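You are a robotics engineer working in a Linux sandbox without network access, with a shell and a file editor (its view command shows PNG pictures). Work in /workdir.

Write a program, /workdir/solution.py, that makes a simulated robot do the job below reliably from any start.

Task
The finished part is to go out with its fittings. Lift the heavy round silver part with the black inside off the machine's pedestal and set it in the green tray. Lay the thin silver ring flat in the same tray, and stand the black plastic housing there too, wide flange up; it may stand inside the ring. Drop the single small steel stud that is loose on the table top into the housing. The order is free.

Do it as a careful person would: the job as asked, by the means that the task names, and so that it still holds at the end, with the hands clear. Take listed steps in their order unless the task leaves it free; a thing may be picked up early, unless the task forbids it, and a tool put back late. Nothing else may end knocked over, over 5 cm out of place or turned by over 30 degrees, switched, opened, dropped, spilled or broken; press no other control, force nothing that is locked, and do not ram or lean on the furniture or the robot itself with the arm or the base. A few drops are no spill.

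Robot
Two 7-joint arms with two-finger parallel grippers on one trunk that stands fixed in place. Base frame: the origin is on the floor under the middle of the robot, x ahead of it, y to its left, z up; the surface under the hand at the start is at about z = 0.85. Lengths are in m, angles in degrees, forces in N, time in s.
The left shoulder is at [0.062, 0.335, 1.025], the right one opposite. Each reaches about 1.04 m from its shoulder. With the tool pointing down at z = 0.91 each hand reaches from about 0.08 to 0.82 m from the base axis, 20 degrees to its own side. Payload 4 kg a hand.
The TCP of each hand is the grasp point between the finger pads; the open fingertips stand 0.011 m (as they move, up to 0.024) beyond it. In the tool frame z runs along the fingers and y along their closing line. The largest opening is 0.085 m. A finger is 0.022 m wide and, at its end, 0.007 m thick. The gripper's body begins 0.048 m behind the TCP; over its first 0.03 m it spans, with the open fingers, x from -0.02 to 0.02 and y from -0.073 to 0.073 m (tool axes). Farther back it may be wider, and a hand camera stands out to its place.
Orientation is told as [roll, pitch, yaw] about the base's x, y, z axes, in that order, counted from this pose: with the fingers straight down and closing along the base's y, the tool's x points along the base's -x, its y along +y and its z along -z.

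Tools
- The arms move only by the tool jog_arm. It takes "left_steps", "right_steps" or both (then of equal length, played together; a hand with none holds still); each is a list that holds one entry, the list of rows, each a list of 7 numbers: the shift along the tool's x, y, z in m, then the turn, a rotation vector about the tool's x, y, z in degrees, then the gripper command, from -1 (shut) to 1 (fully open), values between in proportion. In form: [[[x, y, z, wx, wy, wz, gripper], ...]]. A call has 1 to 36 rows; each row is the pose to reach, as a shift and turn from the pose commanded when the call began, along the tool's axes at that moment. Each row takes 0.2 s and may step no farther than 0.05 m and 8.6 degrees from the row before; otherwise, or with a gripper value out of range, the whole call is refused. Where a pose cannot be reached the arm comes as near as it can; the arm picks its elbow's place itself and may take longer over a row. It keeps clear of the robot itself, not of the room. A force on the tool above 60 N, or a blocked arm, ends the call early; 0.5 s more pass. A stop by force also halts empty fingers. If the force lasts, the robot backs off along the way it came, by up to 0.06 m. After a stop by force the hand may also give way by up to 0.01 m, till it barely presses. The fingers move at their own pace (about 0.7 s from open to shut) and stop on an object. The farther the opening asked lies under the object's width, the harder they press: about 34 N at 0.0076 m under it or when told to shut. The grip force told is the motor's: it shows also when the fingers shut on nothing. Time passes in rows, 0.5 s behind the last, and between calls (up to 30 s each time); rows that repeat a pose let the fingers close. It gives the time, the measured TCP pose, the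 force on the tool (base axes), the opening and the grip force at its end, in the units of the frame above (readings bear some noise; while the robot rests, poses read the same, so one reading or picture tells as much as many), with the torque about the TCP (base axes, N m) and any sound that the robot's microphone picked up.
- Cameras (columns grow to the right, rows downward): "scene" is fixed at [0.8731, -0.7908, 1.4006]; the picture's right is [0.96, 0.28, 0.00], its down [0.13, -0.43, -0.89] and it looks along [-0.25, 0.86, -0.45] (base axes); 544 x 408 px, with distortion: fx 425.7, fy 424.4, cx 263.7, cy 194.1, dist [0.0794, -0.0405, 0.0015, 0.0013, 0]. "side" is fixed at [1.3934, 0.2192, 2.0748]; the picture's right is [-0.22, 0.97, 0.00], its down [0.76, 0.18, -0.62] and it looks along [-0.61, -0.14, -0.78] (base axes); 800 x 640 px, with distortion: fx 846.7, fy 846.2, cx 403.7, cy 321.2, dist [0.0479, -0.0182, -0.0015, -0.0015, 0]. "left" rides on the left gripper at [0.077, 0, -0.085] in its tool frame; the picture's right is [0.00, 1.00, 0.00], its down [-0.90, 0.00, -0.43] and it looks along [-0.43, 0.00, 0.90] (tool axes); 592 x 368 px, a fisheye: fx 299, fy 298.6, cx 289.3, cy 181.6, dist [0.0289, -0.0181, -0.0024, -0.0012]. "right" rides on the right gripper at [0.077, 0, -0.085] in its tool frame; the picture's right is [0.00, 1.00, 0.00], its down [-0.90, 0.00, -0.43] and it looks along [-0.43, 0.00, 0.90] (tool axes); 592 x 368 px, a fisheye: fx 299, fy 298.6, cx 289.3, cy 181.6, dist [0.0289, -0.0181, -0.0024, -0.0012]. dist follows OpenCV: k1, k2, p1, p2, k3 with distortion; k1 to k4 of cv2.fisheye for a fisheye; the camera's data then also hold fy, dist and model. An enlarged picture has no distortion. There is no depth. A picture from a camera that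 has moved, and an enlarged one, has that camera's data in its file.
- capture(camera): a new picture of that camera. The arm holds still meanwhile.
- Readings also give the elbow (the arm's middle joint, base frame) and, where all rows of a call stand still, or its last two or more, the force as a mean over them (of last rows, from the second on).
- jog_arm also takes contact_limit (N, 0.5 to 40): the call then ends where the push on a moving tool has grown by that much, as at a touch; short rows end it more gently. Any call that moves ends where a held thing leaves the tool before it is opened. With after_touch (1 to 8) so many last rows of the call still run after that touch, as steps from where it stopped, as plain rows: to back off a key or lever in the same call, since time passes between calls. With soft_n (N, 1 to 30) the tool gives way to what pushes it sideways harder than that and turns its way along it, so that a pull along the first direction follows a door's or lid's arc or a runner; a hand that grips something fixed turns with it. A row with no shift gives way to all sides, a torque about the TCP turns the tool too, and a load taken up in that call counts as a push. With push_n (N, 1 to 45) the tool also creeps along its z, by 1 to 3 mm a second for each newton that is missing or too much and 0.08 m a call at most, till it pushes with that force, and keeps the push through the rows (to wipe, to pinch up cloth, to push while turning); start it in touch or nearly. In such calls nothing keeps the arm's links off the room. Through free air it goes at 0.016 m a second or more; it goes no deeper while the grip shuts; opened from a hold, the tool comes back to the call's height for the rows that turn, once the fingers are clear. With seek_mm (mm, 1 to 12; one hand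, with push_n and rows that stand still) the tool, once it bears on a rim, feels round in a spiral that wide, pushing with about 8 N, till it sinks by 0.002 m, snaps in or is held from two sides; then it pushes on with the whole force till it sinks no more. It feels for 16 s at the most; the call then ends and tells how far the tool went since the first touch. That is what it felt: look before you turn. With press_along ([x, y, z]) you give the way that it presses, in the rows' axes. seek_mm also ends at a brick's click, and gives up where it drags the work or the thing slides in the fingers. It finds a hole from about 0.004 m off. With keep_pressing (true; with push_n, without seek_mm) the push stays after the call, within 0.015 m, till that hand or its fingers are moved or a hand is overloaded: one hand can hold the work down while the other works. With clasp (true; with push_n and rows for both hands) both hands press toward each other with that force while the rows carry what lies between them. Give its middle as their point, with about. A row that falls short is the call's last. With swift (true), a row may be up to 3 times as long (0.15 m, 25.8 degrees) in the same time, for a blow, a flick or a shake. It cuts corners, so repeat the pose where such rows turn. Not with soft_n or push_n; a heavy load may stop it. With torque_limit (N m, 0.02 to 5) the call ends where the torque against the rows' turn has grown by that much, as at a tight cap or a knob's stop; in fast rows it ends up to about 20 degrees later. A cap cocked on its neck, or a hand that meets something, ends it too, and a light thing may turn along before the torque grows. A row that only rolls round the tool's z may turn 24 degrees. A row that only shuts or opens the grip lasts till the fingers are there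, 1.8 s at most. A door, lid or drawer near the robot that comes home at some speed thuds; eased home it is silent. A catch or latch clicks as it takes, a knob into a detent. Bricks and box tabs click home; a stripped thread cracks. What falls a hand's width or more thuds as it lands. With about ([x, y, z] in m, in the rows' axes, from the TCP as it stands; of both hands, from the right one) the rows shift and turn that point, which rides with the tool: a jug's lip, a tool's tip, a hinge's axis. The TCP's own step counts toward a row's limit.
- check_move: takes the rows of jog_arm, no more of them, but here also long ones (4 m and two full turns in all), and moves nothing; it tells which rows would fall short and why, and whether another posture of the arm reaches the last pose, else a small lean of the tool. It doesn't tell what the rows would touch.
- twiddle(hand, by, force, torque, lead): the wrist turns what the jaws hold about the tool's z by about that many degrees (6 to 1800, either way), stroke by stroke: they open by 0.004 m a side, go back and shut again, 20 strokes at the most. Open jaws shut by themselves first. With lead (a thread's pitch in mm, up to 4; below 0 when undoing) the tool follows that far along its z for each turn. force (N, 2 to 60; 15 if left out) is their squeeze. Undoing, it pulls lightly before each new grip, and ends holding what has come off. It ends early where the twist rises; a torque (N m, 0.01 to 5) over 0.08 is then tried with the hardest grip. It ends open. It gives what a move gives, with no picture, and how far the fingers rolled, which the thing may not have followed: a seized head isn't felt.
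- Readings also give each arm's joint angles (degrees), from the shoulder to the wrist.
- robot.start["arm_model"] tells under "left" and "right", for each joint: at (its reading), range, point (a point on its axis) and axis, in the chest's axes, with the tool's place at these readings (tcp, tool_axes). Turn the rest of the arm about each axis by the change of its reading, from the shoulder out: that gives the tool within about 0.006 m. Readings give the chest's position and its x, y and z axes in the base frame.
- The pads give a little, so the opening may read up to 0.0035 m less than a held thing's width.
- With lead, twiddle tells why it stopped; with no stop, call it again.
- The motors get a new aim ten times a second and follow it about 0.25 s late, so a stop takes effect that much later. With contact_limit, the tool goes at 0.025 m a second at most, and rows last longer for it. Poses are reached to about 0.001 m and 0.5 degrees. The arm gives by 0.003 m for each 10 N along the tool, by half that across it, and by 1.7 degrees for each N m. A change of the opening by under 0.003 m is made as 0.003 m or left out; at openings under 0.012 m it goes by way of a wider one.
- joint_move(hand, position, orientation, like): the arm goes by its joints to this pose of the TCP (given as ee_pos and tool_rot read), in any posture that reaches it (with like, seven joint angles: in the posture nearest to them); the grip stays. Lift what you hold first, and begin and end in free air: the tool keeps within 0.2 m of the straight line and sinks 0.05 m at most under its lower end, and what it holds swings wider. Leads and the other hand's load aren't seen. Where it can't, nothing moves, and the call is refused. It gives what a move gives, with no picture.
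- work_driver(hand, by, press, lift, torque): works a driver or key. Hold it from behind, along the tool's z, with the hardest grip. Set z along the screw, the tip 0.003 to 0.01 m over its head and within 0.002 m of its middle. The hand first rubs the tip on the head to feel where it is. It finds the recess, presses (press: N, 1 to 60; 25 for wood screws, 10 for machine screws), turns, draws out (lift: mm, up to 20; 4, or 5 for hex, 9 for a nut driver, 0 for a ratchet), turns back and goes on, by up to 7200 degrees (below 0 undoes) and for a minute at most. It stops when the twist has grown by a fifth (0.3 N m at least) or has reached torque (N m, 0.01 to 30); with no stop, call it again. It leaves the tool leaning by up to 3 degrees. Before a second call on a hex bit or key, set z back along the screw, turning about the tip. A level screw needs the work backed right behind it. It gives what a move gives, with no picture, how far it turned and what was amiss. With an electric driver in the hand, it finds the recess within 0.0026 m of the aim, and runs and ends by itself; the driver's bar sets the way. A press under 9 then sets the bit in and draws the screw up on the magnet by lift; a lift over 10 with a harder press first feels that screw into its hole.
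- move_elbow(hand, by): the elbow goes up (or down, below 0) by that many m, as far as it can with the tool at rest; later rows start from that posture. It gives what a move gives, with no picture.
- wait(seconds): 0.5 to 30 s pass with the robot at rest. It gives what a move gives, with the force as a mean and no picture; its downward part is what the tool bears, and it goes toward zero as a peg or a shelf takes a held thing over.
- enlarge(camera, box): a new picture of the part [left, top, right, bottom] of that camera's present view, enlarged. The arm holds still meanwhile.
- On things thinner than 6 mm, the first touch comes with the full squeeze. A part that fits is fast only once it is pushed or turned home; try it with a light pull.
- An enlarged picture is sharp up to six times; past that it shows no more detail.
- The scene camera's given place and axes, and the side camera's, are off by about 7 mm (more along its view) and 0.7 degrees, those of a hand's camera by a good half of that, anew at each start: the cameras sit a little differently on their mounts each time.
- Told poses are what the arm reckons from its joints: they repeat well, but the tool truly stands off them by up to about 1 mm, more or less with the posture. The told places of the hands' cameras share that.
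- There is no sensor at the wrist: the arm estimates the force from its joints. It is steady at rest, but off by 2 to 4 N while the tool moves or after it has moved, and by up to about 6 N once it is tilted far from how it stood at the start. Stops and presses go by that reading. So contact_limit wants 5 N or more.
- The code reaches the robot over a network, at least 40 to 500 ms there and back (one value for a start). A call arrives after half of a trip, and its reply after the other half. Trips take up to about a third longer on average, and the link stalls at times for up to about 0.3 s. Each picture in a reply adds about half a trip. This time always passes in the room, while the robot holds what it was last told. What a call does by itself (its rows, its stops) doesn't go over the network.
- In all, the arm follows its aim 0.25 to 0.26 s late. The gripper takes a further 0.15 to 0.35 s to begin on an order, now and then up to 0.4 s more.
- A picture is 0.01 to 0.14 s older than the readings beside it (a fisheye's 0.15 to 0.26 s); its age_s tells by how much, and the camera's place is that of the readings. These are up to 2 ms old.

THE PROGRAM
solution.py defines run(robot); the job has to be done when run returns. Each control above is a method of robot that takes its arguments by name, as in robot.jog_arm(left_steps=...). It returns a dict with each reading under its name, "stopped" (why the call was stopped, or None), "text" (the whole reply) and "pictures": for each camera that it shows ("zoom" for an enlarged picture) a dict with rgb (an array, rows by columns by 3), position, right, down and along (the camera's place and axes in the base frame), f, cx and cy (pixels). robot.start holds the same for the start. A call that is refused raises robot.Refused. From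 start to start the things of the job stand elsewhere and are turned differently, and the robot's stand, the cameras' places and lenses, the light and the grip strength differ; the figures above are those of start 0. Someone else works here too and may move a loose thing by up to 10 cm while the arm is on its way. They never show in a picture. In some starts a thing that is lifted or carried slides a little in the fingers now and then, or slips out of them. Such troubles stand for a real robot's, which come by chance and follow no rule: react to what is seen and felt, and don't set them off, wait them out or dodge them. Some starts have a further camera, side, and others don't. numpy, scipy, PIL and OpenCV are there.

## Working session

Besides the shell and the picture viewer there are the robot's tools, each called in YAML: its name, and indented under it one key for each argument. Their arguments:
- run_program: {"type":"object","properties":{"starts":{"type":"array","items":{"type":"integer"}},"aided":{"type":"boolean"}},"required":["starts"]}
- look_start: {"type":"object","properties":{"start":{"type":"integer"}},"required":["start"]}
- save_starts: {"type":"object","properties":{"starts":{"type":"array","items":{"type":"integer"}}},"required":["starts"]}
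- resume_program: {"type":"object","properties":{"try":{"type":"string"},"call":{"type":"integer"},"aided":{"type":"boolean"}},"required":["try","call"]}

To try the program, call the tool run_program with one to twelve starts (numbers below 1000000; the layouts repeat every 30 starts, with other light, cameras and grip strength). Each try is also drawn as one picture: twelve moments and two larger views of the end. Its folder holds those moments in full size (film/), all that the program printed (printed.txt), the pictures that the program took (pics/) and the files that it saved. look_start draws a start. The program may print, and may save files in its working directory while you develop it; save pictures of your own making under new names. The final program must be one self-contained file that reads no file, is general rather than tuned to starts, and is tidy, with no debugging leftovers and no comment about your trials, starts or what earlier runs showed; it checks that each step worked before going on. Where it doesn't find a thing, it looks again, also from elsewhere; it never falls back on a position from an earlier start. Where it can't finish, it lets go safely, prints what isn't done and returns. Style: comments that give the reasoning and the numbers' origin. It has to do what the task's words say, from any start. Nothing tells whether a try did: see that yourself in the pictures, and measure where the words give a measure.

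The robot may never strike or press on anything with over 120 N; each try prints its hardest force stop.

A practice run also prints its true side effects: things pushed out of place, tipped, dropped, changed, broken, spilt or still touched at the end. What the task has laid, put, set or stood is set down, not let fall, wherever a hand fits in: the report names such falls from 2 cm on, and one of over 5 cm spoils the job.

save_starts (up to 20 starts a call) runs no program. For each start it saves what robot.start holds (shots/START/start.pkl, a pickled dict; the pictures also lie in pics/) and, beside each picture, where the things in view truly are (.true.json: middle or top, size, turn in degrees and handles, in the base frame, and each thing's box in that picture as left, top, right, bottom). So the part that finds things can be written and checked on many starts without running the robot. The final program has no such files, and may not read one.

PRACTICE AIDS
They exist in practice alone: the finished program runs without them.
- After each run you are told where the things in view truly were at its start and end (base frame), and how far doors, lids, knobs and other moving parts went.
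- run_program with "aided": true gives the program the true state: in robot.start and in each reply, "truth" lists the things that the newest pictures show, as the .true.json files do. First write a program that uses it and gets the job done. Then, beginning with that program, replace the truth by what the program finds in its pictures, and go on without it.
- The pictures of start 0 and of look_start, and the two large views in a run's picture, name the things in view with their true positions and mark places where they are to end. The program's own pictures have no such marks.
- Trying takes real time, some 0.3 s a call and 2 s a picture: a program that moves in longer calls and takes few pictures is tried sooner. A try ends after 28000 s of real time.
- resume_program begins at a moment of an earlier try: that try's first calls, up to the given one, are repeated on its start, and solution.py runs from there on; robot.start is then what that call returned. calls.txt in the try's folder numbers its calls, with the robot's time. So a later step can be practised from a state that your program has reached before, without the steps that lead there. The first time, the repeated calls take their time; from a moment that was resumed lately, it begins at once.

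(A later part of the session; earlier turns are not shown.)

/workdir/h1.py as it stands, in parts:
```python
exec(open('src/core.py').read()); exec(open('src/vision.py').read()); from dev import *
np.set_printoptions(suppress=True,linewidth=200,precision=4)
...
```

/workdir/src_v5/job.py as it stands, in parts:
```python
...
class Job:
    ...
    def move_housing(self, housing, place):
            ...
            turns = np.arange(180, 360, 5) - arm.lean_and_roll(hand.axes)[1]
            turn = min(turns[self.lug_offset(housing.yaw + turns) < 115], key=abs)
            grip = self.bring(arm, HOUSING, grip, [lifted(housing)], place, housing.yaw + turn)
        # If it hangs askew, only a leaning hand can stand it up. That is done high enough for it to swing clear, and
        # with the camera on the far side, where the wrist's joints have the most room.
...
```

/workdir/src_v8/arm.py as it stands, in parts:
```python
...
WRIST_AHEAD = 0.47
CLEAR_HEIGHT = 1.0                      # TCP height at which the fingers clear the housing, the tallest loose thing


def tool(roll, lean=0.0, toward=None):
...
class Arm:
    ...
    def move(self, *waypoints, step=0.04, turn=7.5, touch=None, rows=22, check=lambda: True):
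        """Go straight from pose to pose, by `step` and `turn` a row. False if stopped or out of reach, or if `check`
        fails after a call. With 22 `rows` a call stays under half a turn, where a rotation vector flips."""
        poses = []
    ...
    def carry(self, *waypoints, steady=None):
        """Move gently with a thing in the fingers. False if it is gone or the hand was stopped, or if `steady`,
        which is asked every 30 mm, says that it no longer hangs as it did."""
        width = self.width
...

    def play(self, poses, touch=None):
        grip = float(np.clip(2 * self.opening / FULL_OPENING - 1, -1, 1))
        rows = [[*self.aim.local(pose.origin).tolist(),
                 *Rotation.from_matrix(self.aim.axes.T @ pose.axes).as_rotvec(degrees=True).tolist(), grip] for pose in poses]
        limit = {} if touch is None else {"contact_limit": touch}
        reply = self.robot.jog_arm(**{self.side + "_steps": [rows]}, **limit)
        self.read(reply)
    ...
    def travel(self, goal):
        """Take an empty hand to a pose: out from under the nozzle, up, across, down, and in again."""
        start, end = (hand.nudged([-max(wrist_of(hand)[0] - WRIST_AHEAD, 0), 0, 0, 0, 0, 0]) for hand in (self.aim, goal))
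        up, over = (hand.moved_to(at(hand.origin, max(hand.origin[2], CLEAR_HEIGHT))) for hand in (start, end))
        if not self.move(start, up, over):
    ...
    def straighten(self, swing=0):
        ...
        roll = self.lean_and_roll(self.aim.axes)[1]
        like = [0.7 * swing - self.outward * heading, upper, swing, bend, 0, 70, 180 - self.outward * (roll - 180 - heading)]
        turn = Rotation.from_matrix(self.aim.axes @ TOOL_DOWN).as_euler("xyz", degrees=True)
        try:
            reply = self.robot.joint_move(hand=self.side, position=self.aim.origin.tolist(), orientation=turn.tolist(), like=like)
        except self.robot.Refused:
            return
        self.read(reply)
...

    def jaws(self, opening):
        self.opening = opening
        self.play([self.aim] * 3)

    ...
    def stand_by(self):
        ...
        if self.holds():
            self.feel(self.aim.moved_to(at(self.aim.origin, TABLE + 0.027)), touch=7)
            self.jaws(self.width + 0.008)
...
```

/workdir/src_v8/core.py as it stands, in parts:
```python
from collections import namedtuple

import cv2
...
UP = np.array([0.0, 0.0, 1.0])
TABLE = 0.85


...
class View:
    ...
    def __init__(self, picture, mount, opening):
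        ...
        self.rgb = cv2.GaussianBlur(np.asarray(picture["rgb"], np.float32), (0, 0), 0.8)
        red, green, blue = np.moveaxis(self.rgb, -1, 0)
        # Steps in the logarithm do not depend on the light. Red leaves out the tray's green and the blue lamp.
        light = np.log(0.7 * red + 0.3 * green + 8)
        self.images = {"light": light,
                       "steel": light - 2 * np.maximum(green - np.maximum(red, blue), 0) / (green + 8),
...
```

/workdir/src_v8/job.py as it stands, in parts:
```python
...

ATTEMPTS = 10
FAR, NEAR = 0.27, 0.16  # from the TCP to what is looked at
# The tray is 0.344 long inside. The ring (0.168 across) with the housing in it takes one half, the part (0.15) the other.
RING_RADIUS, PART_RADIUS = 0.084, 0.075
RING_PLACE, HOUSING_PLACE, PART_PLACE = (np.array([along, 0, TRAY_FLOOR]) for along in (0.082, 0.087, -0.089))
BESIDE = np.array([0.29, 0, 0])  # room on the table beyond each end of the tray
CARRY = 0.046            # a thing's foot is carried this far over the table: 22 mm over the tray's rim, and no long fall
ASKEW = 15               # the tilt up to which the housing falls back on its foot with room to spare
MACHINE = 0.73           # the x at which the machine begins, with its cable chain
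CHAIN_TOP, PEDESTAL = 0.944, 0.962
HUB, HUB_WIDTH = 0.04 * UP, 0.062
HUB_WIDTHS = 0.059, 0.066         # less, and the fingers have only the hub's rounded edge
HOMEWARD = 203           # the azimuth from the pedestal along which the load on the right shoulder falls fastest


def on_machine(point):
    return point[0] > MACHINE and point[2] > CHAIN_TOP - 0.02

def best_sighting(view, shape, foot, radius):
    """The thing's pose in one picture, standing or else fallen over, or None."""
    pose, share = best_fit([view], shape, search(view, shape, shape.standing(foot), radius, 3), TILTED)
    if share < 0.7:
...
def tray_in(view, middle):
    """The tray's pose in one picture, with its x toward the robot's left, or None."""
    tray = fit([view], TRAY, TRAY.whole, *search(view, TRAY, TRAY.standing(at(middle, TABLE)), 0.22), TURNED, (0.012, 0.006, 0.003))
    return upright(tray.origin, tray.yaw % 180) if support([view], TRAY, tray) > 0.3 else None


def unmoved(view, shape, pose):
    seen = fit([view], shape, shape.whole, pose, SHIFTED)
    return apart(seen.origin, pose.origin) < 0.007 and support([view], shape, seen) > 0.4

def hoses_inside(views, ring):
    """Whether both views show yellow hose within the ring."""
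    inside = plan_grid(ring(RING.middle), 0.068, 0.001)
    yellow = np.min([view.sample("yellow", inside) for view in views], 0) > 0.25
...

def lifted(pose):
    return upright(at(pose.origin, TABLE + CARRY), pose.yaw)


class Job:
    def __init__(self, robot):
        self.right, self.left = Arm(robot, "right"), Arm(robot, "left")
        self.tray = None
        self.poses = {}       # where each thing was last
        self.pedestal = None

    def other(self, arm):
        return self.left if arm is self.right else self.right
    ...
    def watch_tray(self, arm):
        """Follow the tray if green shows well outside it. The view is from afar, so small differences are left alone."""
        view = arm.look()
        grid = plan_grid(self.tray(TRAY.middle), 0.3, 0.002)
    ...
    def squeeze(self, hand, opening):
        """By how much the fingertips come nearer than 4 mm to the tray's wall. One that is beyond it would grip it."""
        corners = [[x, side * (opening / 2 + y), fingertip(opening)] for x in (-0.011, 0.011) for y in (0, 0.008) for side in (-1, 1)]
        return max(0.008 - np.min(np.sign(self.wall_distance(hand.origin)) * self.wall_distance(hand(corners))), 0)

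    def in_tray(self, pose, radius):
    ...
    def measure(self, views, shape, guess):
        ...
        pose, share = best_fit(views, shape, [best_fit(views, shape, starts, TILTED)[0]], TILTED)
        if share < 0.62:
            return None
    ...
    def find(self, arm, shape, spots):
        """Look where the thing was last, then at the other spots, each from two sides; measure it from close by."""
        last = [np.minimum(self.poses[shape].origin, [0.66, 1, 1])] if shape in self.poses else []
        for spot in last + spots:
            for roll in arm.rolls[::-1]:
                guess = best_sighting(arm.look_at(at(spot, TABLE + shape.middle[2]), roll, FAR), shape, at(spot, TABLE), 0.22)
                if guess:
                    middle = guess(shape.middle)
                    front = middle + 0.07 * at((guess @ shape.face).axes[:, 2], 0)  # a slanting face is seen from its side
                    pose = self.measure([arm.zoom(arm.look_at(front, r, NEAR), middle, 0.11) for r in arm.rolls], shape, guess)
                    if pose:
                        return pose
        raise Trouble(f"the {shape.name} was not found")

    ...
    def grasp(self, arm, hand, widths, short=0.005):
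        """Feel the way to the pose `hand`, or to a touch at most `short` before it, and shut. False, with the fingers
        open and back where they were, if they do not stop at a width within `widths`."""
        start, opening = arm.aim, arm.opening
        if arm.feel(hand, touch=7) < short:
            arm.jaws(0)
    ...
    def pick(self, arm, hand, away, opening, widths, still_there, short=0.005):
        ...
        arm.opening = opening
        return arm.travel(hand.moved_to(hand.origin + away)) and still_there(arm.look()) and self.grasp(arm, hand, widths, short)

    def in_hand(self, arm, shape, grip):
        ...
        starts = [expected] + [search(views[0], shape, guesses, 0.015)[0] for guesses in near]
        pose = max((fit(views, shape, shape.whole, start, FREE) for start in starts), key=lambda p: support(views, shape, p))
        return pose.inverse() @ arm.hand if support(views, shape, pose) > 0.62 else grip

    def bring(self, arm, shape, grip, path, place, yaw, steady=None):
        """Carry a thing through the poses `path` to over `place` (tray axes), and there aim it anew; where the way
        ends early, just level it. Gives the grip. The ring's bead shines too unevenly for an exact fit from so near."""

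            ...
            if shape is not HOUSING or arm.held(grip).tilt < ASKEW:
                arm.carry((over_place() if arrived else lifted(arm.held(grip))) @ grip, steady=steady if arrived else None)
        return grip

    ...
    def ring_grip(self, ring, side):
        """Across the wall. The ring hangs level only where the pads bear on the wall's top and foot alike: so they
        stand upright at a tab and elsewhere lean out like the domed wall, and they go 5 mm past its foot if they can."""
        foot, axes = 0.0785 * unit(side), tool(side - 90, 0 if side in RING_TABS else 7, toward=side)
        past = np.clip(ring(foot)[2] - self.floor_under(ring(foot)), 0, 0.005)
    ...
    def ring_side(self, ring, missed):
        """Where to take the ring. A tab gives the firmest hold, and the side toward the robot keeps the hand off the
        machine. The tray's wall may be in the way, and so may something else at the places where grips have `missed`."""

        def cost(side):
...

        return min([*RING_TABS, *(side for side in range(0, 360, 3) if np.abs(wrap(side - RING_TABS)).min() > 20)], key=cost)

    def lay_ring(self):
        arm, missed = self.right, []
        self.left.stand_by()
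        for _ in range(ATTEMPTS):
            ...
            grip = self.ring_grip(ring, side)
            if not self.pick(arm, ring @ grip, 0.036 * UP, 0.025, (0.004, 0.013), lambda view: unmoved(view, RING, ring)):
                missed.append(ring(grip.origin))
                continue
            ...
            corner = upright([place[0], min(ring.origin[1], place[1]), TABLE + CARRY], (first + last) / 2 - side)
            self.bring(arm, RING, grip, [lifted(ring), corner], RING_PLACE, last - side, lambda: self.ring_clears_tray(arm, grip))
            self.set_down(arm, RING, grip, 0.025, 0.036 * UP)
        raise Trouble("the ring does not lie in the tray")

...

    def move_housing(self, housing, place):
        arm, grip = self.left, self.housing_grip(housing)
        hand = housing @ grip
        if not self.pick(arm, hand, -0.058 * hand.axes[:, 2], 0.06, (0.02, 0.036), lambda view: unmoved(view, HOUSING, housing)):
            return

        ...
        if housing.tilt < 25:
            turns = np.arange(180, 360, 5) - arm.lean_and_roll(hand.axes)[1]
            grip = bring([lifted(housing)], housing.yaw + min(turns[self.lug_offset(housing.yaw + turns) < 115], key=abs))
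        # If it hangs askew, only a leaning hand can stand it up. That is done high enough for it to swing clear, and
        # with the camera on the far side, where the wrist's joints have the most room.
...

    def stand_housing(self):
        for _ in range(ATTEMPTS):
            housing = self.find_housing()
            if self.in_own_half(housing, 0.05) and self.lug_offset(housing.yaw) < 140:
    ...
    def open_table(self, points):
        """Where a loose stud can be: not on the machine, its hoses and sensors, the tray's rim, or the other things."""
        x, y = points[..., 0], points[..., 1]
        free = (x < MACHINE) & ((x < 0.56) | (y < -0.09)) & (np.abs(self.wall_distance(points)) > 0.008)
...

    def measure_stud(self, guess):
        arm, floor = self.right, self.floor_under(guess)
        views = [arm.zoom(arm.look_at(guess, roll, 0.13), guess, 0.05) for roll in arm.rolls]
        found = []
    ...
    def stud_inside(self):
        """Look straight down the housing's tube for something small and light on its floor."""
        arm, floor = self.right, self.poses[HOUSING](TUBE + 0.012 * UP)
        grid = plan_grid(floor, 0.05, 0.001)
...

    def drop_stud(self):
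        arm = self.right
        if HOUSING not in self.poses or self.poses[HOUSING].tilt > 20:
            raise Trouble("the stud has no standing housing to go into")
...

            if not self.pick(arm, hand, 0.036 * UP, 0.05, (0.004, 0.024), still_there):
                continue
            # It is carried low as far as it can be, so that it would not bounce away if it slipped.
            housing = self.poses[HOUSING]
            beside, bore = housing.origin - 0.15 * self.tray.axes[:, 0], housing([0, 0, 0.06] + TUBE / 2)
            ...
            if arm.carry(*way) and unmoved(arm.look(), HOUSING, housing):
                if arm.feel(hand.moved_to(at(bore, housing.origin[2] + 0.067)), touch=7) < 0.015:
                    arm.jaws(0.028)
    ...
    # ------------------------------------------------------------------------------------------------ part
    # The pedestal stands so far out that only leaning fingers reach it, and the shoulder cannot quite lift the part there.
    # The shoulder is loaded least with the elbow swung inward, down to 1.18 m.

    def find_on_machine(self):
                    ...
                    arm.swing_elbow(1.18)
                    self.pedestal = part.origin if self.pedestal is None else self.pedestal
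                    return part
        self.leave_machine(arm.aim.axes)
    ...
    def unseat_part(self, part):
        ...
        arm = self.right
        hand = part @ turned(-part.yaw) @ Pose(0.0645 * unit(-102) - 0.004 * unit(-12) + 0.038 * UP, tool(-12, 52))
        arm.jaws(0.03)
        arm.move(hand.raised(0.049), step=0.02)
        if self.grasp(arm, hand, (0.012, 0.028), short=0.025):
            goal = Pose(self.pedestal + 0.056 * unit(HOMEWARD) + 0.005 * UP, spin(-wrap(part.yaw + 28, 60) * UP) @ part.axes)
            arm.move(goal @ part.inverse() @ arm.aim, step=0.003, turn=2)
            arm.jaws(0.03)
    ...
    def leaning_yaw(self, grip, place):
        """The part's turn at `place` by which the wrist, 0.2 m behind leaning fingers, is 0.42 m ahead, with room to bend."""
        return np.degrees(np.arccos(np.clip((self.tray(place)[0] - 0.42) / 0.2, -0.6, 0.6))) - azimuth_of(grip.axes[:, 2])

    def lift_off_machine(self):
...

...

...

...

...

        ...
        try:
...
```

```bash
cd /workdir && cat > tidy.py <<'E'
def edit(p, pairs):
    s=open(p).read()
    for a,b in pairs:
        assert s.count(a)==1,(p,s.count(a),a)
        s=s.replace(a,b)
    open(p,'w').write(s)

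edit('src/core.py',[
('from collections import namedtuple\n','''"""Pack the finished part and its fittings into the green tray.

The order is ring, housing (inside the ring), stud, part: the tray has room for all only with the housing in the ring,
and the heavy part comes last so that nothing is carried over it. The left arm takes the housing, the right one the rest.

Things are found by fitting their outlines to the hand cameras' pictures. The tray, whose size is known, first tells how
each camera sits on its mount. Every step is a loop of look, grasp, carry, set down and look again, which ends only when
the thing is seen in its place. So a thing that was moved, or that slid or fell on the way, is simply taken anew.

Lengths are in m, angles in degrees, forces in N; points are in the base frame unless a comment says otherwise.
"""
from collections import namedtuple
'''.replace("and the heavy part comes last so that nothing is carried over it. The left arm takes the housing, the right one the rest.","and the part comes last so that nothing has to be carried over it. The left arm takes the housing, the right the rest.")),
('TABLE = 0.85\n','TABLE = 0.85  # the height of the table top\n'),
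('''        red, green, blue = np.moveaxis(self.rgb, -1, 0)
        # Steps in the logarithm do not depend on the light. Red leaves out the tray's green and the blue lamp.
''','''        red, green, blue = np.moveaxis(self.rgb, -1, 0)
        # Steps in the logarithm do not depend on the light. Red leaves out the tray's green and the blue lamp.
        # The small constants keep the grain of dark places from counting as edges or as colour.
'''),
])

edit('src/vision.py',[
('''    return np.hstack([radius * unit(around) + height * UP, lighter * unit(around), unit(around + 90), seen_from * unit(around)])
''','''    out = unit(around)
    return np.hstack([radius * out + height * UP, lighter * out, unit(around + 90), seen_from * out])
'''),
('''# The sizes were measured in calibrated pictures of the things.''','''# The things' sizes are as measured in calibrated pictures. The tray is known by the outer edge of its wall.'''),
('''TRAY = Shape("green tray", TRAY_RIM * UP, cell=0.005, turns=range(0, 180, 4), slack=0.001, image="green",
             outline=[placed([line([along, out, 0], [-along, out, 0], count, 1)], turned(yaw + half))
                      for yaw, along, out, count in ((0, 0.16, 0.1004, 40), (90, 0.08, 0.1804, 20)) for half in (0, 180)])
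''','''TRAY = Shape("green tray", TRAY_RIM * UP, cell=0.005, turns=range(0, 180, 4), slack=0.001, image="green",
             outline=[placed([line([along, out, 0], [-along, out, 0], count, 1)], turned(yaw + half))
                      for yaw, along, out, count in ((0, 0.16, 0.1004, 40), (90, 0.08, 0.1804, 20))
                      for half in (0, 180)])
'''),
('''TAB = [line([0.080, -0.0065, 0.009], [0.0825, -0.0065, 0.014], 4), line([0.0825, 0.0065, 0.014], [0.080, 0.0065, 0.009], 4)]
RING = Shape("ring", 0.016 * UP, [circle(0.0745, 72, 1)], cell=0.002, details=[placed(TAB, turned(tab)) for tab in RING_TABS])
''','''TAB = [line([0.080, -0.0065, 0.009], [0.0825, -0.0065, 0.014], 4),
       line([0.0825, 0.0065, 0.014], [0.080, 0.0065, 0.009], 4)]
RING = Shape("ring", 0.016 * UP, [circle(0.0745, 72, 1)], cell=0.002,
             details=[placed(TAB, turned(tab)) for tab in RING_TABS])
'''),
('''HOUSING = Shape("housing", [0.0028, 0, 0.083], cell=0.0025, slant=14.9, turns=range(0, 360, 30), slack=0.0012, shows=0.82,
                tips=[''','''HOUSING = Shape("housing", [0.0028, 0, 0.083], cell=0.0025, slant=14.9, turns=range(0, 360, 30), slack=0.0012,
                shows=0.82, tips=['''),
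('''                details=[placed(LUG, turned(LUG_SIDE))] + [placed(CLIP, turned(side)) for side in (18.5, 73.5, 213, 248)])
''','''                details=[placed(LUG, turned(LUG_SIDE))]
                + [placed(CLIP, turned(side)) for side in (18.5, 73.5, 213, 248)])
'''),
('''             details=[placed([circle(0.0027, 8, -1)], upright(0.0626 * unit(a) - 0.0027 * UP)) for a in range(0, 360, 60)])
''','''             details=[placed([circle(0.0027, 8, -1)], upright(0.0626 * unit(side) - 0.0027 * UP))
                      for side in range(0, 360, 60)])
'''),
('''    """The strongest edge within `reach` of each outline point; `plane` is the normal of the plane of sight through it."""
''','''    """The strongest edge within `reach` of each outline point, sampled every 0.25 mm across it. `plane` is the normal
    of the plane of sight through that edge, in camera axes."""
'''),
('''    """Move a pose, and with `calibrate` the views' mount, till the outline lies on the pictures' edges."""
''','''    """Move a pose, and with `calibrate` the views' mount, till the outline lies on the pictures' edges. The edges are
    looked for within ever smaller `reaches`; the Cauchy loss keeps glints and shadows from pulling the fit away."""
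'''),
('''        change = least_squares(misses, change, loss="cauchy", args=(edges, max(reach / 5, shape.slack / 3)), max_nfev=15).x
''','''        scale = max(reach / 5, shape.slack / 3)
        change = least_squares(misses, change, loss="cauchy", args=(edges, scale), max_nfev=15).x
'''),
('''        shares.append(np.sum((e.step > EDGE_STEP) & (np.abs(e.offset) < shape.slack)) / max(e.in_sight.sum(), len(e.step) / 3))
''','''        on_edge = (e.step > EDGE_STEP) & (np.abs(e.offset) < shape.slack)
        shares.append(on_edge.sum() / max(e.in_sight.sum(), len(e.step) / 3))
'''),
])

edit('src/arm.py',[
('''        """Move gently with a thing in the fingers. False if it is gone or the hand was stopped, or if `steady`,
''','''        """Move gently with a thing in the fingers. False if it is gone or the hand was stopped, or if `steady`,
'''),
('''        rows = [[*self.aim.local(pose.origin).tolist(),
                 *Rotation.from_matrix(self.aim.axes.T @ pose.axes).as_rotvec(degrees=True).tolist(), grip] for pose in poses]
''','''        rows = [[*self.aim.local(pose.origin).tolist(),
                 *Rotation.from_matrix(self.aim.axes.T @ pose.axes).as_rotvec(degrees=True).tolist(), grip]
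                for pose in poses]
'''),
('''    def play(self, poses, touch=None):
''','''    def play(self, poses, touch=None):
        """One call of jog_arm. False if it was stopped or fell short."""
'''),
('''        start, end = (hand.nudged([-max(wrist_of(hand)[0] - WRIST_AHEAD, 0), 0, 0, 0, 0, 0]) for hand in (self.aim, goal))
''','''        start, end = (hand.moved_to(hand.origin - [max(wrist_of(hand)[0] - WRIST_AHEAD, 0), 0, 0])
                      for hand in (self.aim, goal))
'''),
('''        like = [0.7 * swing - self.outward * heading, upper, swing, bend, 0, 70, 180 - self.outward * (roll - 180 - heading)]
''','''        like = [0.7 * swing - self.outward * heading, upper, swing, bend, 0, 70,
                180 - self.outward * (roll - 180 - heading)]
'''),
('''            reply = self.robot.joint_move(hand=self.side, position=self.aim.origin.tolist(), orientation=turn.tolist(), like=like)
''','''            reply = self.robot.joint_move(hand=self.side, position=self.aim.origin.tolist(), orientation=turn.tolist(),
                                          like=like)
'''),
('''    def jaws(self, opening):
''','''    def jaws(self, opening):
        """Three rows at rest give the fingers time to get there."""
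'''),
('''        fails after a call. With 22 `rows` a call stays under half a turn, where a rotation vector flips."""''',
 '''        fails after a call. A row may go 0.05 m and 8.6 degrees; with 22 `rows` a call stays under half a turn, where a
        rotation vector flips."""'''),
])

edit('src/job.py',[
('''ATTEMPTS = 10
FAR, NEAR = 0.27, 0.16  # from the TCP to what is looked at
# The tray is 0.344 long inside. The ring (0.168 across) with the housing in it takes one half, the part (0.15) the other.
''','''ATTEMPTS = 10            # for each thing; a slip, a miss or a move by someone else costs one
FAR, NEAR = 0.27, 0.16   # from the TCP to what is looked at: to see 0.22 m round about, and to measure to a millimetre
# The tray is 0.344 long inside. The ring (0.168 across) with the housing in it takes one half and the part (0.15) the
# other; the housing's flange stands out over the ring, so it is set a little toward the end. Places are in tray axes.
'''),
('''CARRY = 0.046            # a thing's foot is carried this far over the table: 22 mm over the tray's rim, and no long fall
''','''CARRY = 0.046            # a thing's foot goes this far over the table: 22 mm over the tray's rim, and no long fall
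'''),
('''CHAIN_TOP, PEDESTAL = 0.944, 0.962
HUB, HUB_WIDTH = 0.04 * UP, 0.062
HUB_WIDTHS = 0.059, 0.066         # less, and the fingers have only the hub's rounded edge
HOMEWARD = 203           # the azimuth from the pedestal along which the load on the right shoulder falls fastest
''','''HOMEWARD = 203           # the azimuth from the pedestal along which the load on the right shoulder falls fastest
CHAIN_TOP, PEDESTAL = 0.944, 0.962  # the heights of the cable chain's top, and of the part's foot on the pedestal
HUB, HUB_WIDTH = 0.04 * UP, 0.062   # the part's hub; the part itself is wider than the jaws open
HUB_WIDTHS = 0.059, 0.066           # less, and the fingers have only the hub's rounded edge
'''),
('''    """The thing's pose in one picture, standing or else fallen over, or None."""
''','''    """The thing's pose in one picture, standing or else fallen over, or None. Half an outline is worth a closer look."""
'''.replace('"""The thing\'s pose in one picture, standing or else fallen over, or None. Half an outline is worth a closer look."""','"""The thing\'s pose in one picture, standing or fallen over, or None. Half an outline is worth a closer look."""')),
('''    tray = fit([view], TRAY, TRAY.whole, *search(view, TRAY, TRAY.standing(at(middle, TABLE)), 0.22), TURNED, (0.012, 0.006, 0.003))
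''','''    guess = search(view, TRAY, TRAY.standing(at(middle, TABLE)), 0.22)[0]
    tray = fit([view], TRAY, TRAY.whole, guess, TURNED, (0.012, 0.006, 0.003))
'''),
('''def unmoved(view, shape, pose):
''','''def unmoved(view, shape, pose):
    """Whether the thing is still within 7 mm of its pose; the open fingers leave it 8 mm of room a side."""
'''.replace('the open fingers leave it 8 mm of room a side','about that much room the open fingers leave on each side')),
('''    """Whether both views show yellow hose within the ring."""
''','''    """Whether all views show yellow hose within the ring, 6 mm clear of its shiny bead, which mirrors a hose nearby."""
'''.replace('"""Whether all views show yellow hose within the ring, 6 mm clear of its shiny bead, which mirrors a hose nearby."""','"""Whether all views show yellow hose within the ring, 6 mm clear of its bead, which mirrors a hose nearby."""')),
('''def lifted(pose):
''','''def lifted(pose):
    """The pose level and at carrying height."""
'''),
('''class Job:
    def __init__''','''class Job:
    """The steps of the job, and what is known about the things so far."""

    def __init__'''),
('''        self.pedestal = None

''','''        self.pedestal = None  # where the part was first seen on the machine

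'''),
('''        """Follow the tray if green shows well outside it. The view is from afar, so small differences are left alone."""
''','''        """Follow the tray if 4 cm2 of green show well outside it. From so far off, small differences mean nothing."""
'''),
('''        corners = [[x, side * (opening / 2 + y), fingertip(opening)] for x in (-0.011, 0.011) for y in (0, 0.008) for side in (-1, 1)]
''','''        corners = [[x, side * (opening / 2 + y), fingertip(opening)]
                   for x in (-0.011, 0.011) for y in (0, 0.008) for side in (-1, 1)]
'''),
('''                guess = best_sighting(arm.look_at(at(spot, TABLE + shape.middle[2]), roll, FAR), shape, at(spot, TABLE), 0.22)
                if guess:
                    middle = guess(shape.middle)
                    front = middle + 0.07 * at((guess @ shape.face).axes[:, 2], 0)  # a slanting face is seen from its side
                    pose = self.measure([arm.zoom(arm.look_at(front, r, NEAR), middle, 0.11) for r in arm.rolls], shape, guess)
                    if pose:
                        return pose
''','''                view = arm.look_at(at(spot, TABLE + shape.middle[2]), roll, FAR)
                guess = best_sighting(view, shape, at(spot, TABLE), 0.22)
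                if guess is None:
                    continue
                middle = guess(shape.middle)
                front = middle + 0.07 * at((guess @ shape.face).axes[:, 2], 0)  # a slanting face shows toward one side
                views = [arm.zoom(arm.look_at(front, side, NEAR), middle, 0.11) for side in arm.rolls]
                pose = self.measure(views, shape, guess)
                if pose:
                    return pose
'''),
('''        last = [np.minimum(self.poses[shape].origin, [0.66, 1, 1])] if shape in self.poses else []
''','''        last = [np.minimum(self.poses[shape].origin, [MACHINE - 0.07, 1, 1])] if shape in self.poses else []
'''),
('''        open and back where they were, if they do not stop at a width within `widths`."""
''','''        open and back where they were, if they do not stop at a width within `widths`."""
'''),
('''        if arm.feel(hand, touch=7) < short:''','''        if arm.feel(hand, TOUCH) < short:'''),
('''        return arm.travel(hand.moved_to(hand.origin + away)) and still_there(arm.look()) and self.grasp(arm, hand, widths, short)
''','''        return (arm.travel(hand.moved_to(hand.origin + away)) and still_there(arm.look())
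                and self.grasp(arm, hand, widths, short))
'''),
('''        pose = max((fit(views, shape, shape.whole, start, FREE) for start in starts), key=lambda p: support(views, shape, p))
        return pose.inverse() @ arm.hand if support(views, shape, pose) > 0.62 else grip
''','''        poses = [fit(views, shape, shape.whole, start, FREE) for start in starts]
        pose = max(poses, key=lambda pose: support(views, shape, pose))
        return pose.inverse() @ arm.hand if support(views, shape, pose) > SURE else grip
'''),
('''        if share < 0.62:''','''        if share < SURE:'''),
('''ASKEW = 15 ''','''SURE = 0.62              # the support that a pose is trusted from; a thing in plain sight has 0.8 to 1
ASKEW = 15 '''),
('''                arm.carry((over_place() if arrived else lifted(arm.held(grip))) @ grip, steady=steady if arrived else None)
''','''                if arrived:
                    arm.carry(over_place() @ grip, steady=steady)
                else:
                    arm.carry(lifted(arm.held(grip)) @ grip)
'''),
('''        """Carry a thing through the poses `path` to over `place` (tray axes), and there aim it anew; where the way
''','''        """Carry a thing through the poses `path` to over `place` (tray axes), and there aim it anew; where the way
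'''),
('''        stand upright at a tab and elsewhere lean out like the domed wall, and they go 5 mm past its foot if they can."""
''','''        stand upright at a tab, lean out with the domed wall elsewhere, and go 5 mm past its foot if they can."""
'''),
('''        """Where to take the ring. A tab gives the firmest hold, and the side toward the robot keeps the hand off the
        machine. The tray's wall may be in the way, and so may something else at the places where grips have `missed`."""
''','''        """Where to take the ring. A tab gives the firmest hold, and the side toward the robot keeps the hand off the
        machine. The tray's wall may be in the way, and so may something else where grips have `missed`."""
'''),
('''        return min([*RING_TABS, *(side for side in range(0, 360, 3) if np.abs(wrap(side - RING_TABS)).min() > 20)], key=cost)
''','''        between_tabs = [side for side in range(0, 360, 3) if np.abs(wrap(side - RING_TABS)).min() > 20]
        return min([*RING_TABS, *between_tabs], key=cost)
'''),
('''            if not self.pick(arm, ring @ grip, 0.036 * UP, 0.025, (0.004, 0.013), lambda view: unmoved(view, RING, ring)):
''','''            if not self.pick(arm, ring @ grip, 0.036 * UP, 0.025, RING_WIDTHS, lambda view: unmoved(view, RING, ring)):
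'''),
('''            self.bring(arm, RING, grip, [lifted(ring), corner], RING_PLACE, last - side, lambda: self.ring_clears_tray(arm, grip))
''','''            self.bring(arm, RING, grip, [lifted(ring), corner], RING_PLACE, last - side,
                       steady=lambda: self.ring_clears_tray(arm, grip))
'''),
('''        if not self.pick(arm, hand, -0.058 * hand.axes[:, 2], 0.06, (0.02, 0.036), lambda view: unmoved(view, HOUSING, housing)):
''','''        away = -0.058 * hand.axes[:, 2]
        if not self.pick(arm, hand, away, 0.06, FLANGE_WIDTHS, lambda view: unmoved(view, HOUSING, housing)):
'''),
('''            grip = bring([lifted(housing)], housing.yaw + min(turns[self.lug_offset(housing.yaw + turns) < 115], key=abs))
''','''            turn = min(turns[self.lug_offset(housing.yaw + turns) < 115], key=abs)
            grip = bring([lifted(housing)], housing.yaw + turn)
'''),
('''            turns = np.arange(180, 360, 5) - arm.lean_and_roll(hand.axes)[1]
''','''            turns = np.arange(180, 360, 5) - arm.lean_and_roll(hand.axes)[1]  # those that the wrist has room for
'''),
('''HUB_WIDTHS = 0.059, 0.066           # less, and the fingers have only the hub's rounded edge
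''','''# The openings at which the fingers stop in a good grip.
HUB_WIDTHS = 0.059, 0.066           # less, and they have only the hub's rounded edge
RING_WIDTHS = 0.004, 0.013          # the ring's domed wall is 10 mm across
FLANGE_WIDTHS = 0.02, 0.036         # the housing's flange is 31 mm from bore to rim
STUD_WIDTHS = 0.004, 0.024          # from the stud's shank to its length
'''),
('''0.05, (0.004, 0.024), still_there)''','''0.05, STUD_WIDTHS, still_there)'''),
('''housing.origin[2] + 0.067)), touch=7) < 0.015:''','''housing.origin[2] + 0.067)), TOUCH) < 0.015:'''),
('''    # The pedestal stands so far out that only leaning fingers reach it, and the shoulder cannot quite lift the part there.
    # The shoulder is loaded least with the elbow swung inward, down to 1.18 m.
''','''    # The pedestal stands so far out that only leaning fingers reach it, and the shoulder can barely lift the part
    # there. The shoulder is loaded least with the elbow swung inward, down to 1.18 m.
'''),
('''        hand = part @ turned(-part.yaw) @ Pose(0.0645 * unit(-102) - 0.004 * unit(-12) + 0.038 * UP, tool(-12, 52))
''','''        # Across the wall (0.0645 from the axis) on the right side, where it runs the way that the fingers lean.
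        hand = part @ turned(-part.yaw) @ Pose(0.0645 * unit(-102) - 0.004 * unit(-12) + 0.038 * UP, tool(-12, 52))
'''),
('''            goal = Pose(self.pedestal + 0.056 * unit(HOMEWARD) + 0.005 * UP, spin(-wrap(part.yaw + 28, 60) * UP) @ part.axes)
''','''            turn = spin(-wrap(part.yaw + 28, 60) * UP)
            goal = Pose(self.pedestal + 0.056 * unit(HOMEWARD) + 0.005 * UP, turn @ part.axes)
'''),
('''        """The part's turn at `place` by which the wrist, 0.2 m behind leaning fingers, is 0.42 m ahead, with room to bend."""
        return np.degrees(np.arccos(np.clip((self.tray(place)[0] - 0.42) / 0.2, -0.6, 0.6))) - azimuth_of(grip.axes[:, 2])
''','''        """The part's turn at `place` that puts the wrist, 0.2 m behind leaning fingers, at x = 0.42, free to bend."""
        heading = np.degrees(np.arccos(np.clip((self.tray(place)[0] - 0.42) / 0.2, -0.6, 0.6)))
        return heading - azimuth_of(grip.axes[:, 2])
'''),
('''        if arm.move(hand.moved_to(hand([0, 0, -0.06])), step=0.02) and self.grasp(arm, hand, HUB_WIDTHS, short=0.008):
''','''        if arm.move(hand.moved_to(hand([0, 0, -0.06])), step=0.02) and self.grasp(arm, hand, HUB_WIDTHS, short=0.008):
'''),
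('''                grip = self.bring(arm, PART, grip, [lifted(arm.held(grip))], PART_PLACE, self.leaning_yaw(grip, PART_PLACE))
            self.set_down(arm, PART, grip, 0.072, 0.06 * UP, touch=22)
''','''                yaw = self.leaning_yaw(grip, PART_PLACE)
                grip = self.bring(arm, PART, grip, [lifted(arm.held(grip))], PART_PLACE, yaw)
            self.set_down(arm, PART, grip, 0.072, 0.06 * UP, PART_TOUCH)
'''),
('''        if self.pick(arm, hand, -0.055 * hand.axes[:, 2], 0.074, HUB_WIDTHS, lambda view: unmoved(view, PART, part), short=0.008):
''','''        away = -0.055 * hand.axes[:, 2]
        if self.pick(arm, hand, away, 0.074, HUB_WIDTHS, lambda view: unmoved(view, PART, part), short=0.008):
'''),
('''            level = upright(at(clear(HUB) - [0.04 * (part.tilt > 20), 0, 0], max(clear.origin[2], TABLE + CARRY)), part.yaw)
''','''            foot = at(clear(HUB) - [0.04 * (part.tilt > 20), 0, 0], max(clear.origin[2], TABLE + CARRY))
            level = upright(foot, part.yaw)
'''),
('''0.074, 0.06 * UP, touch=22)''','''0.074, 0.06 * UP, PART_TOUCH)'''),
('''                    self.pedestal = part.origin if self.pedestal is None else self.pedestal
''',''),
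('''            if apart(part.origin, self.tray(PART_PLACE)) < 0.02:  # it rests on something in its place
''','''            if self.pedestal is None and on_machine(part.origin):
                self.pedestal = part.origin
            if apart(part.origin, self.tray(PART_PLACE)) < 0.02:  # it rests on something in its place
'''),
('''def run(robot):
    job = Job(robot)

    def attempt(what, step, *arguments):
''','''def run(robot):
    job = Job(robot)

    def attempt(what, step, *arguments):
        """A step that fails is named and the others go on. Each begins by putting down what a hand still holds."""
'''.replace(' Each begins by putting down what a hand still holds.','')),
])
edit('src/arm.py',[
('''CLEAR_HEIGHT = 1.0                      # TCP height at which the fingers clear the housing, the tallest loose thing
''','''CLEAR_HEIGHT = 1.0                      # TCP height at which the fingers clear the housing, the tallest loose thing
TOUCH = 7                               # a push that stands clear of the force reading's error of 2 to 4 N
'''),
('''TABLE + 0.027)), touch=7)''','''TABLE + 0.027)), TOUCH)'''),
])
E
python3 tidy.py; grep -n "touch=\|22" src/job.py | cut -c1-140; grep -rn "weight\|kg" runs/*/printed.txt 2>/dev/null | head -3; ./pr.sh 053_start31 | grep "^ *[0-9.]* #" | grep "w0.06" | cut -c1-120 | head -14
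```

```text
4:FAR, NEAR = 0.27, 0.16   # from the TCP to what is looked at: to see 0.22 m round about, and to measure to a millimetre
10:CARRY = 0.046            # a thing's foot goes this far over the table: 22 mm over the tray's rim, and no long fall
39:    guess = search(view, TRAY, TRAY.standing(at(middle, TABLE)), 0.22)[0]
150:                guess = best_sighting(view, shape, at(spot, TABLE), 0.22)
210:    def set_down(self, arm, shape, grip, opening, away, touch=8):
230:        11 mm and its far side by 22 mm, to the height of the tray's rim."""
234:        seen = search(arm.look(), RING, swung(ring, arm.aim([0, 0, fingertip(0)]), range(-21, 22, 3)), 0.004)[0]
288:        Fallen over, it is taken at the top of its flange, beside the lug, by a hand that leans 22 degrees."""
294:        axes = min((tool(side + turn, max(face.tilt - 22, 10), toward=side + 180) for turn in (-90, 90)),
 355.3 #255 r [ 0.8772 -0.1512 1.0081] [-3.4, 38.2, 178.4] w0.0619 g21.3 F[-1.5, -0.5, 2.7] [36, 72, 101, 44, -94, 73, 1
 356.5 #256 r [ 0.8773 -0.1485 1.0087] [-3.2, 37.5, 178.7] w0.0619 g21.2 F[-1.6, 1.7, -11.3] [35, 72, 100, 43, -94, 74, 
 357.3 #257 r [ 0.874 -0.1514 1.008 ] [-3.1, 39.5, 178.7] w0.0619 g21.7 F[0.6, -0.1, -10.7] [38, 72, 101, 48, -95, 72, 1
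 358.1 #258 r [ 0.8697 -0.1542 1.0079] [-3.6, 42.2, 178.5] w0.0619 g21.9 F[-0.8, 0.5, -13.5] [41, 72, 100, 55, -96, 69, 
 359.2 #259 r [ 0.864 -0.1555 1.0177] [-3.6, 45.4, 178.6] w0.0619 g21.2 F[-0.4, 1.1, -14.6] [43, 73, 102, 61, -99, 66, 2
 361.1 #260 r [ 0.8632 -0.1557 1.0311] [-3.8, 45.4, 178.4] w0.0619 g21.6 F[-1.4, -0.1, -15.6] [43, 72, 102, 60, -98, 67,
 362.4 #261 r [ 0.8637 -0.1565 1.044 ] [-3.8, 45.4, 178.4] w0.0619 g21.6 F[-2.2, 0.7, -13.2] [42, 70, 102, 58, -97, 68, 
 363.6 #262 r [ 0.8636 -0.1559 1.0561] [-3.7, 45.4, 178.5] w0.0619 g21.9 F[-2.0, -0.7, -14.3] [42, 69, 102, 57, -96, 69,
 365.5 #263 r [ 0.8634 -0.1561 1.0682] [-3.8, 45.4, 178.4] w0.0619 g21.9 F[-1.6, -0.1, -15.1] [41, 69, 104, 56, -97, 70,
 371.3 #264 r [ 0.6191 -0.1564 1.0675] [0.7, 32.7, -144.1] w0.0619 g21.8 F[-1.2, 0.4, -12.9] [58, 54, 106, 92, -84, 93, 
 373.2 #265 r [ 0.6196 -0.1576 1.0664] [0.8, 32.7, -144.1] w0.0619 g22.0 F[0.5, -1.0, -13.9] [58, 33, 78, 92, -62, 66, 6
 375.6 #266 r [ 0.6199 -0.1564 0.9372] [0.6, 32.7, -144.1] w0.0619 g21.7 F[-0.2, -0.6, -12.5] [52, 41, 67, 105, -79, 55,
 378.4 #267 r [ 0.5212 -0.1265 0.937 ] [0.7, 28.5, -116.8] w0.0619 g22.2 F[-1.7, 0.6, -12.9] [54, 34, 65, 110, -68, 63, 
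 444.3 #309 r [ 0.5401 -0.1254 0.9031] [-5.0, -12.0, -173.6] w0.0616 g21.8 F[0.9, -2.1, 0.3] [20, 43, 3, 70, -10, 77, -9
```

```bash
cd /workdir && python3 - <<'E'
exec(open('tidy.py').read().split("edit('src/core.py'")[0])
edit('src/job.py',[
('''# The openings at which''','''PART_TOUCH = 22                     # the part is down once its weight of 14 N is off the hand, and 8 N more
# The openings at which'''),
('''        """Where a loose stud can be: not on the machine, its hoses and sensors, the tray's rim, or the other things."""
''','''        """Where a loose stud can be: not on the machine, its hoses and sensors, the tray's rim, or the other things."""
'''),
('''    def measure_stud(self, guess):
''','''    def measure_stud(self, guess):
        """The two views agree only at the spot's true height; a glint on the table has none, the stud up to 20 mm."""
'''),
('''            # It is carried low as far as it can be, so that it would not bounce away if it slipped.
''','''            # It is carried low as far as it can be, so that it would not bounce away if it slipped. It is let go with
            # the fingertips half way down the housing, whose bore (81 mm) gives the fingers room to open that far.
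'''),
('''        """Look straight down the housing's tube for something small and light on its floor."""
''','''        """Look straight down the housing's tube for 10 mm2 of something light on its black floor."""
'''),
('''    def lay_ring(self):
        arm''','''    def lay_ring(self):
        """Lay the ring flat in the tray's left half."""
        arm'''),
('''    def move_housing(self, housing, place):
''','''    def move_housing(self, housing, place):
        """Take the housing and stand it at `place` (tray axes)."""
'''),
('''    def stand_housing(self):
''','''    def stand_housing(self):
        """Stand the housing inside the ring."""
'''),
('''    def drop_stud(self):
''','''    def drop_stud(self):
        """Drop the stud into the housing. If it does not show there, it is looked for first below the hand."""
'''),
('''    def set_part(self):
''','''    def set_part(self):
        """Set the part in the tray's right half. Each round does the one thing that its present pose calls for."""
'''),
])
E
./mk.sh; awk 'length>120{print FILENAME":"FNR": "length}' src/*.py | tr '\n' ' '; echo; cat > astdiff.py <<'E'
import ast,sys,difflib
def load(d):
    s=''.join(open(f'{d}/{n}.py').read() for n in ('core','vision','arm','job'))
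    t=ast.parse(s)
    for n in ast.walk(t):
        if isinstance(n,(ast.Module,ast.FunctionDef,ast.ClassDef)) and ast.get_docstring(n): n.body=n.body[1:]
    return ast.unparse(t).split('\n')
for l in difflib.unified_diff(load(sys.argv[1]),load('src'),n=0,lineterm=''):
    if l[0] in '+-': print(l[0],l[1:].strip()[:170])
E
python3 astdiff.py src_v8 | grep -v "^- " | head -70
```

```text
+ ++
+ out = unit(around)
+ return np.hstack([radius * out + height * UP, lighter * out, unit(around + 90), seen_from * out])
+ PART = Shape('round part', 0.0507 * UP, [circle(0.0075, 36, -1), circle(0.065, 36, 1, 0, 0.0093)], cell=0.0015, slack=0.0015, tips=[(15, 0.066), (30, 0.08), (45, 0.089), 
+ scale = max(reach / 5, shape.slack / 3)
+ change = least_squares(misses, change, loss='cauchy', args=(edges, scale), max_nfev=15).x
+ on_edge = (e.step > EDGE_STEP) & (np.abs(e.offset) < shape.slack)
+ shares.append(on_edge.sum() / max(e.in_sight.sum(), len(e.step) / 3))
+ TOUCH = 7
+ start, end = (hand.moved_to(hand.origin - [max(wrist_of(hand)[0] - WRIST_AHEAD, 0), 0, 0]) for hand in (self.aim, goal))
+ self.feel(self.aim.moved_to(at(self.aim.origin, TABLE + 0.027)), TOUCH)
+ SURE = 0.62
+ HOMEWARD = 203
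+ PART_TOUCH = 22
+ RING_WIDTHS = (0.004, 0.013)
+ FLANGE_WIDTHS = (0.02, 0.036)
+ STUD_WIDTHS = (0.004, 0.024)
+ guess = search(view, TRAY, TRAY.standing(at(middle, TABLE)), 0.22)[0]
+ tray = fit([view], TRAY, TRAY.whole, guess, TURNED, (0.012, 0.006, 0.003))
+ if share < SURE:
+ last = [np.minimum(self.poses[shape].origin, [MACHINE - 0.07, 1, 1])] if shape in self.poses else []
+ view = arm.look_at(at(spot, TABLE + shape.middle[2]), roll, FAR)
+ guess = best_sighting(view, shape, at(spot, TABLE), 0.22)
+ if guess is None:
+ continue
+ middle = guess(shape.middle)
+ front = middle + 0.07 * at((guess @ shape.face).axes[:, 2], 0)
+ views = [arm.zoom(arm.look_at(front, side, NEAR), middle, 0.11) for side in arm.rolls]
+ pose = self.measure(views, shape, guess)
+ if pose:
+ return pose
+ if arm.feel(hand, TOUCH) < short:
+ poses = [fit(views, shape, shape.whole, start, FREE) for start in starts]
+ pose = max(poses, key=lambda pose: support(views, shape, pose))
+ return pose.inverse() @ arm.hand if support(views, shape, pose) > SURE else grip
+ if arrived:
+ arm.carry(over_place() @ grip, steady=steady)
+ else:
+ arm.carry(lifted(arm.held(grip)) @ grip)
+ between_tabs = [side for side in range(0, 360, 3) if np.abs(wrap(side - RING_TABS)).min() > 20]
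+ return min([*RING_TABS, *between_tabs], key=cost)
+ if not self.pick(arm, ring @ grip, 0.036 * UP, 0.025, RING_WIDTHS, lambda view: unmoved(view, RING, ring)):
+ self.bring(arm, RING, grip, [lifted(ring), corner], RING_PLACE, last - side, steady=lambda: self.ring_clears_tray(arm, grip))
+ away = -0.058 * hand.axes[:, 2]
+ if not self.pick(arm, hand, away, 0.06, FLANGE_WIDTHS, lambda view: unmoved(view, HOUSING, housing)):
+ turn = min(turns[self.lug_offset(housing.yaw + turns) < 115], key=abs)
+ grip = bring([lifted(housing)], housing.yaw + turn)
+ if not self.pick(arm, hand, 0.036 * UP, 0.05, STUD_WIDTHS, still_there):
+ if arm.feel(hand.moved_to(at(bore, housing.origin[2] + 0.067)), TOUCH) < 0.015:
+ turn = spin(-wrap(part.yaw + 28, 60) * UP)
+ goal = Pose(self.pedestal + 0.056 * unit(HOMEWARD) + 0.005 * UP, turn @ part.axes)
+ heading = np.degrees(np.arccos(np.clip((self.tray(place)[0] - 0.42) / 0.2, -0.6, 0.6)))
+ return heading - azimuth_of(grip.axes[:, 2])
+ yaw = self.leaning_yaw(grip, PART_PLACE)
+ grip = self.bring(arm, PART, grip, [lifted(arm.held(grip))], PART_PLACE, yaw)
+ self.set_down(arm, PART, grip, 0.072, 0.06 * UP, PART_TOUCH)
+ away = -0.055 * hand.axes[:, 2]
+ if self.pick(arm, hand, away, 0.074, HUB_WIDTHS, lambda view: unmoved(view, PART, part), short=0.008):
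+ foot = at(clear(HUB) - [0.04 * (part.tilt > 20), 0, 0], max(clear.origin[2], TABLE + CARRY))
+ level = upright(foot, part.yaw)
+ self.set_down(arm, PART, grip, 0.074, 0.06 * UP, PART_TOUCH)
+ if self.pedestal is None and on_machine(part.origin):
+ self.pedestal = part.origin
```

```bash
cd /workdir && ./mk.sh debug.py
```

```text
(no output)
```

run_program:
  starts: [169,170]

```text
start 169: the program ran to its end; ended at 404 s after 248 calls; force stops 0; side effects: none; picture: runs/055_start169/film.png
truly, at the start (base frame, m): round part middle [0.98, -0.135, 0.992], turned -90.0 degrees; outfeed tray top [0.372, 0.0, 0.854], turned -90.0 degrees; bezel ring middle [0.672, -0.077, 0.865], turned 6.0 degrees; plastic housing middle [0.412, 0.279, 0.9], turned 172.0 degrees; spare stud middle [0.507, -0.242, 0.86], turned 99.0 degrees; outfeed tray middle [0.372, 0.0, 0.862], turned -90.0 degrees
truly, at the end (base frame, m): round part middle [0.37, -0.09, 0.884], turned 32.0 degrees; outfeed tray top [0.372, 0.0, 0.854], turned -90.0 degrees; bezel ring middle [0.672, -0.077, 0.865], turned 6.0 degrees; plastic housing middle [0.38, 0.085, 0.904], turned 173.0 degrees; spare stud middle [0.377, 0.089, 0.868], turned 91.0 degrees
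truly, parts that move: first chain link turns from -4 (shut) to 46 (open) degrees: 1.5 at the start, 1.5 to 2.7 on the way, 2.7 at the end; second chain link turns from -4 (shut) to 46 (open) degrees: -1.7 at the start, -4 to -1.7 on the way, -4 at the end; third chain link turns from -4 (shut) to 46 (open) degrees: 44.4 at the start, 44.4 to 45.4 on the way, 45.4 at the end; eighth chain link turns from -4 (shut) to 46 (open) degrees: 0 at the start, 0 to 0 on the way, 0 at the end; ninth chain link turns from -4 (shut) to 46 (open) degrees: 0 at the start, 0 to 0 on the way, 0 at the end; seventh chain link turns from -4 (shut) to 46 (open) degrees: -0 at the start, -0 to -0 on the way, -0 at the end; fourth chain link turns from -4 (shut) to 46 (open) degrees: 45.6 at the start, 45.6 to 45.6 on the way, 45.6 at the end; tenth chain link turns from -4 (shut) to 46 (open) degrees: 0 at the start, 0 to 0 on the way, 0 at the end
Not done, laying the ring: the ring lies round hoses that go into the table, and cannot be taken without undoing them.

start 170: the program ran to its end; ended at 523 s after 332 calls; force stops 0; side effects: none; picture: runs/055_start170/film.png
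truly, at the start (base frame, m): round part middle [0.93, -0.084, 0.992], turned -90.0 degrees; outfeed tray top [0.422, 0.05, 0.854], turned -90.0 degrees; bezel ring middle [0.626, -0.117, 0.865], turned 86.0 degrees; plastic housing middle [0.409, 0.351, 0.9], turned 89.0 degrees; spare stud middle [0.361, -0.272, 0.86], turned -51.0 degrees; outfeed tray middle [0.422, 0.05, 0.862], turned -90.0 degrees
truly, at the end (base frame, m): round part middle [0.419, -0.037, 0.884], turned 18.0 degrees; outfeed tray top [0.422, 0.05, 0.854], turned -90.0 degrees; bezel ring middle [0.422, 0.133, 0.869], turned 110.0 degrees; plastic housing middle [0.418, 0.134, 0.904], turned 22.0 degrees; spare stud middle [0.42, 0.133, 0.868], turned -68.0 degrees
truly, parts that move: first chain link turns from -4 (shut) to 46 (open) degrees: 1.5 at the start, 1.5 to 2.7 on the way, 2.7 at the end; second chain link turns from -4 (shut) to 46 (open) degrees: -1.7 at the start, -4 to -1.7 on the way, -4 at the end; third chain link turns from -4 (shut) to 46 (open) degrees: 44.4 at the start, 44.4 to 45.5 on the way, 45.5 at the end; ninth chain link turns from -4 (shut) to 46 (open) degrees: 0 at the start, 0 to 0 on the way, 0 at the end; eighth chain link turns from -4 (shut) to 46 (open) degrees: 0 at the start, 0 to 0 on the way, 0 at the end; tenth chain link turns from -4 (shut) to 46 (open) degrees: 0 at the start, 0 to 0 on the way, 0 at the end; seventh chain link turns from -4 (shut) to 46 (open) degrees: -0 at the start, -0 to -0 on the way, -0 at the end; fourth chain link turns from -4 (shut) to 46 (open) degrees: 45.6 at the start, 45.6 to 45.6 on the way, 45.6 at the end
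```

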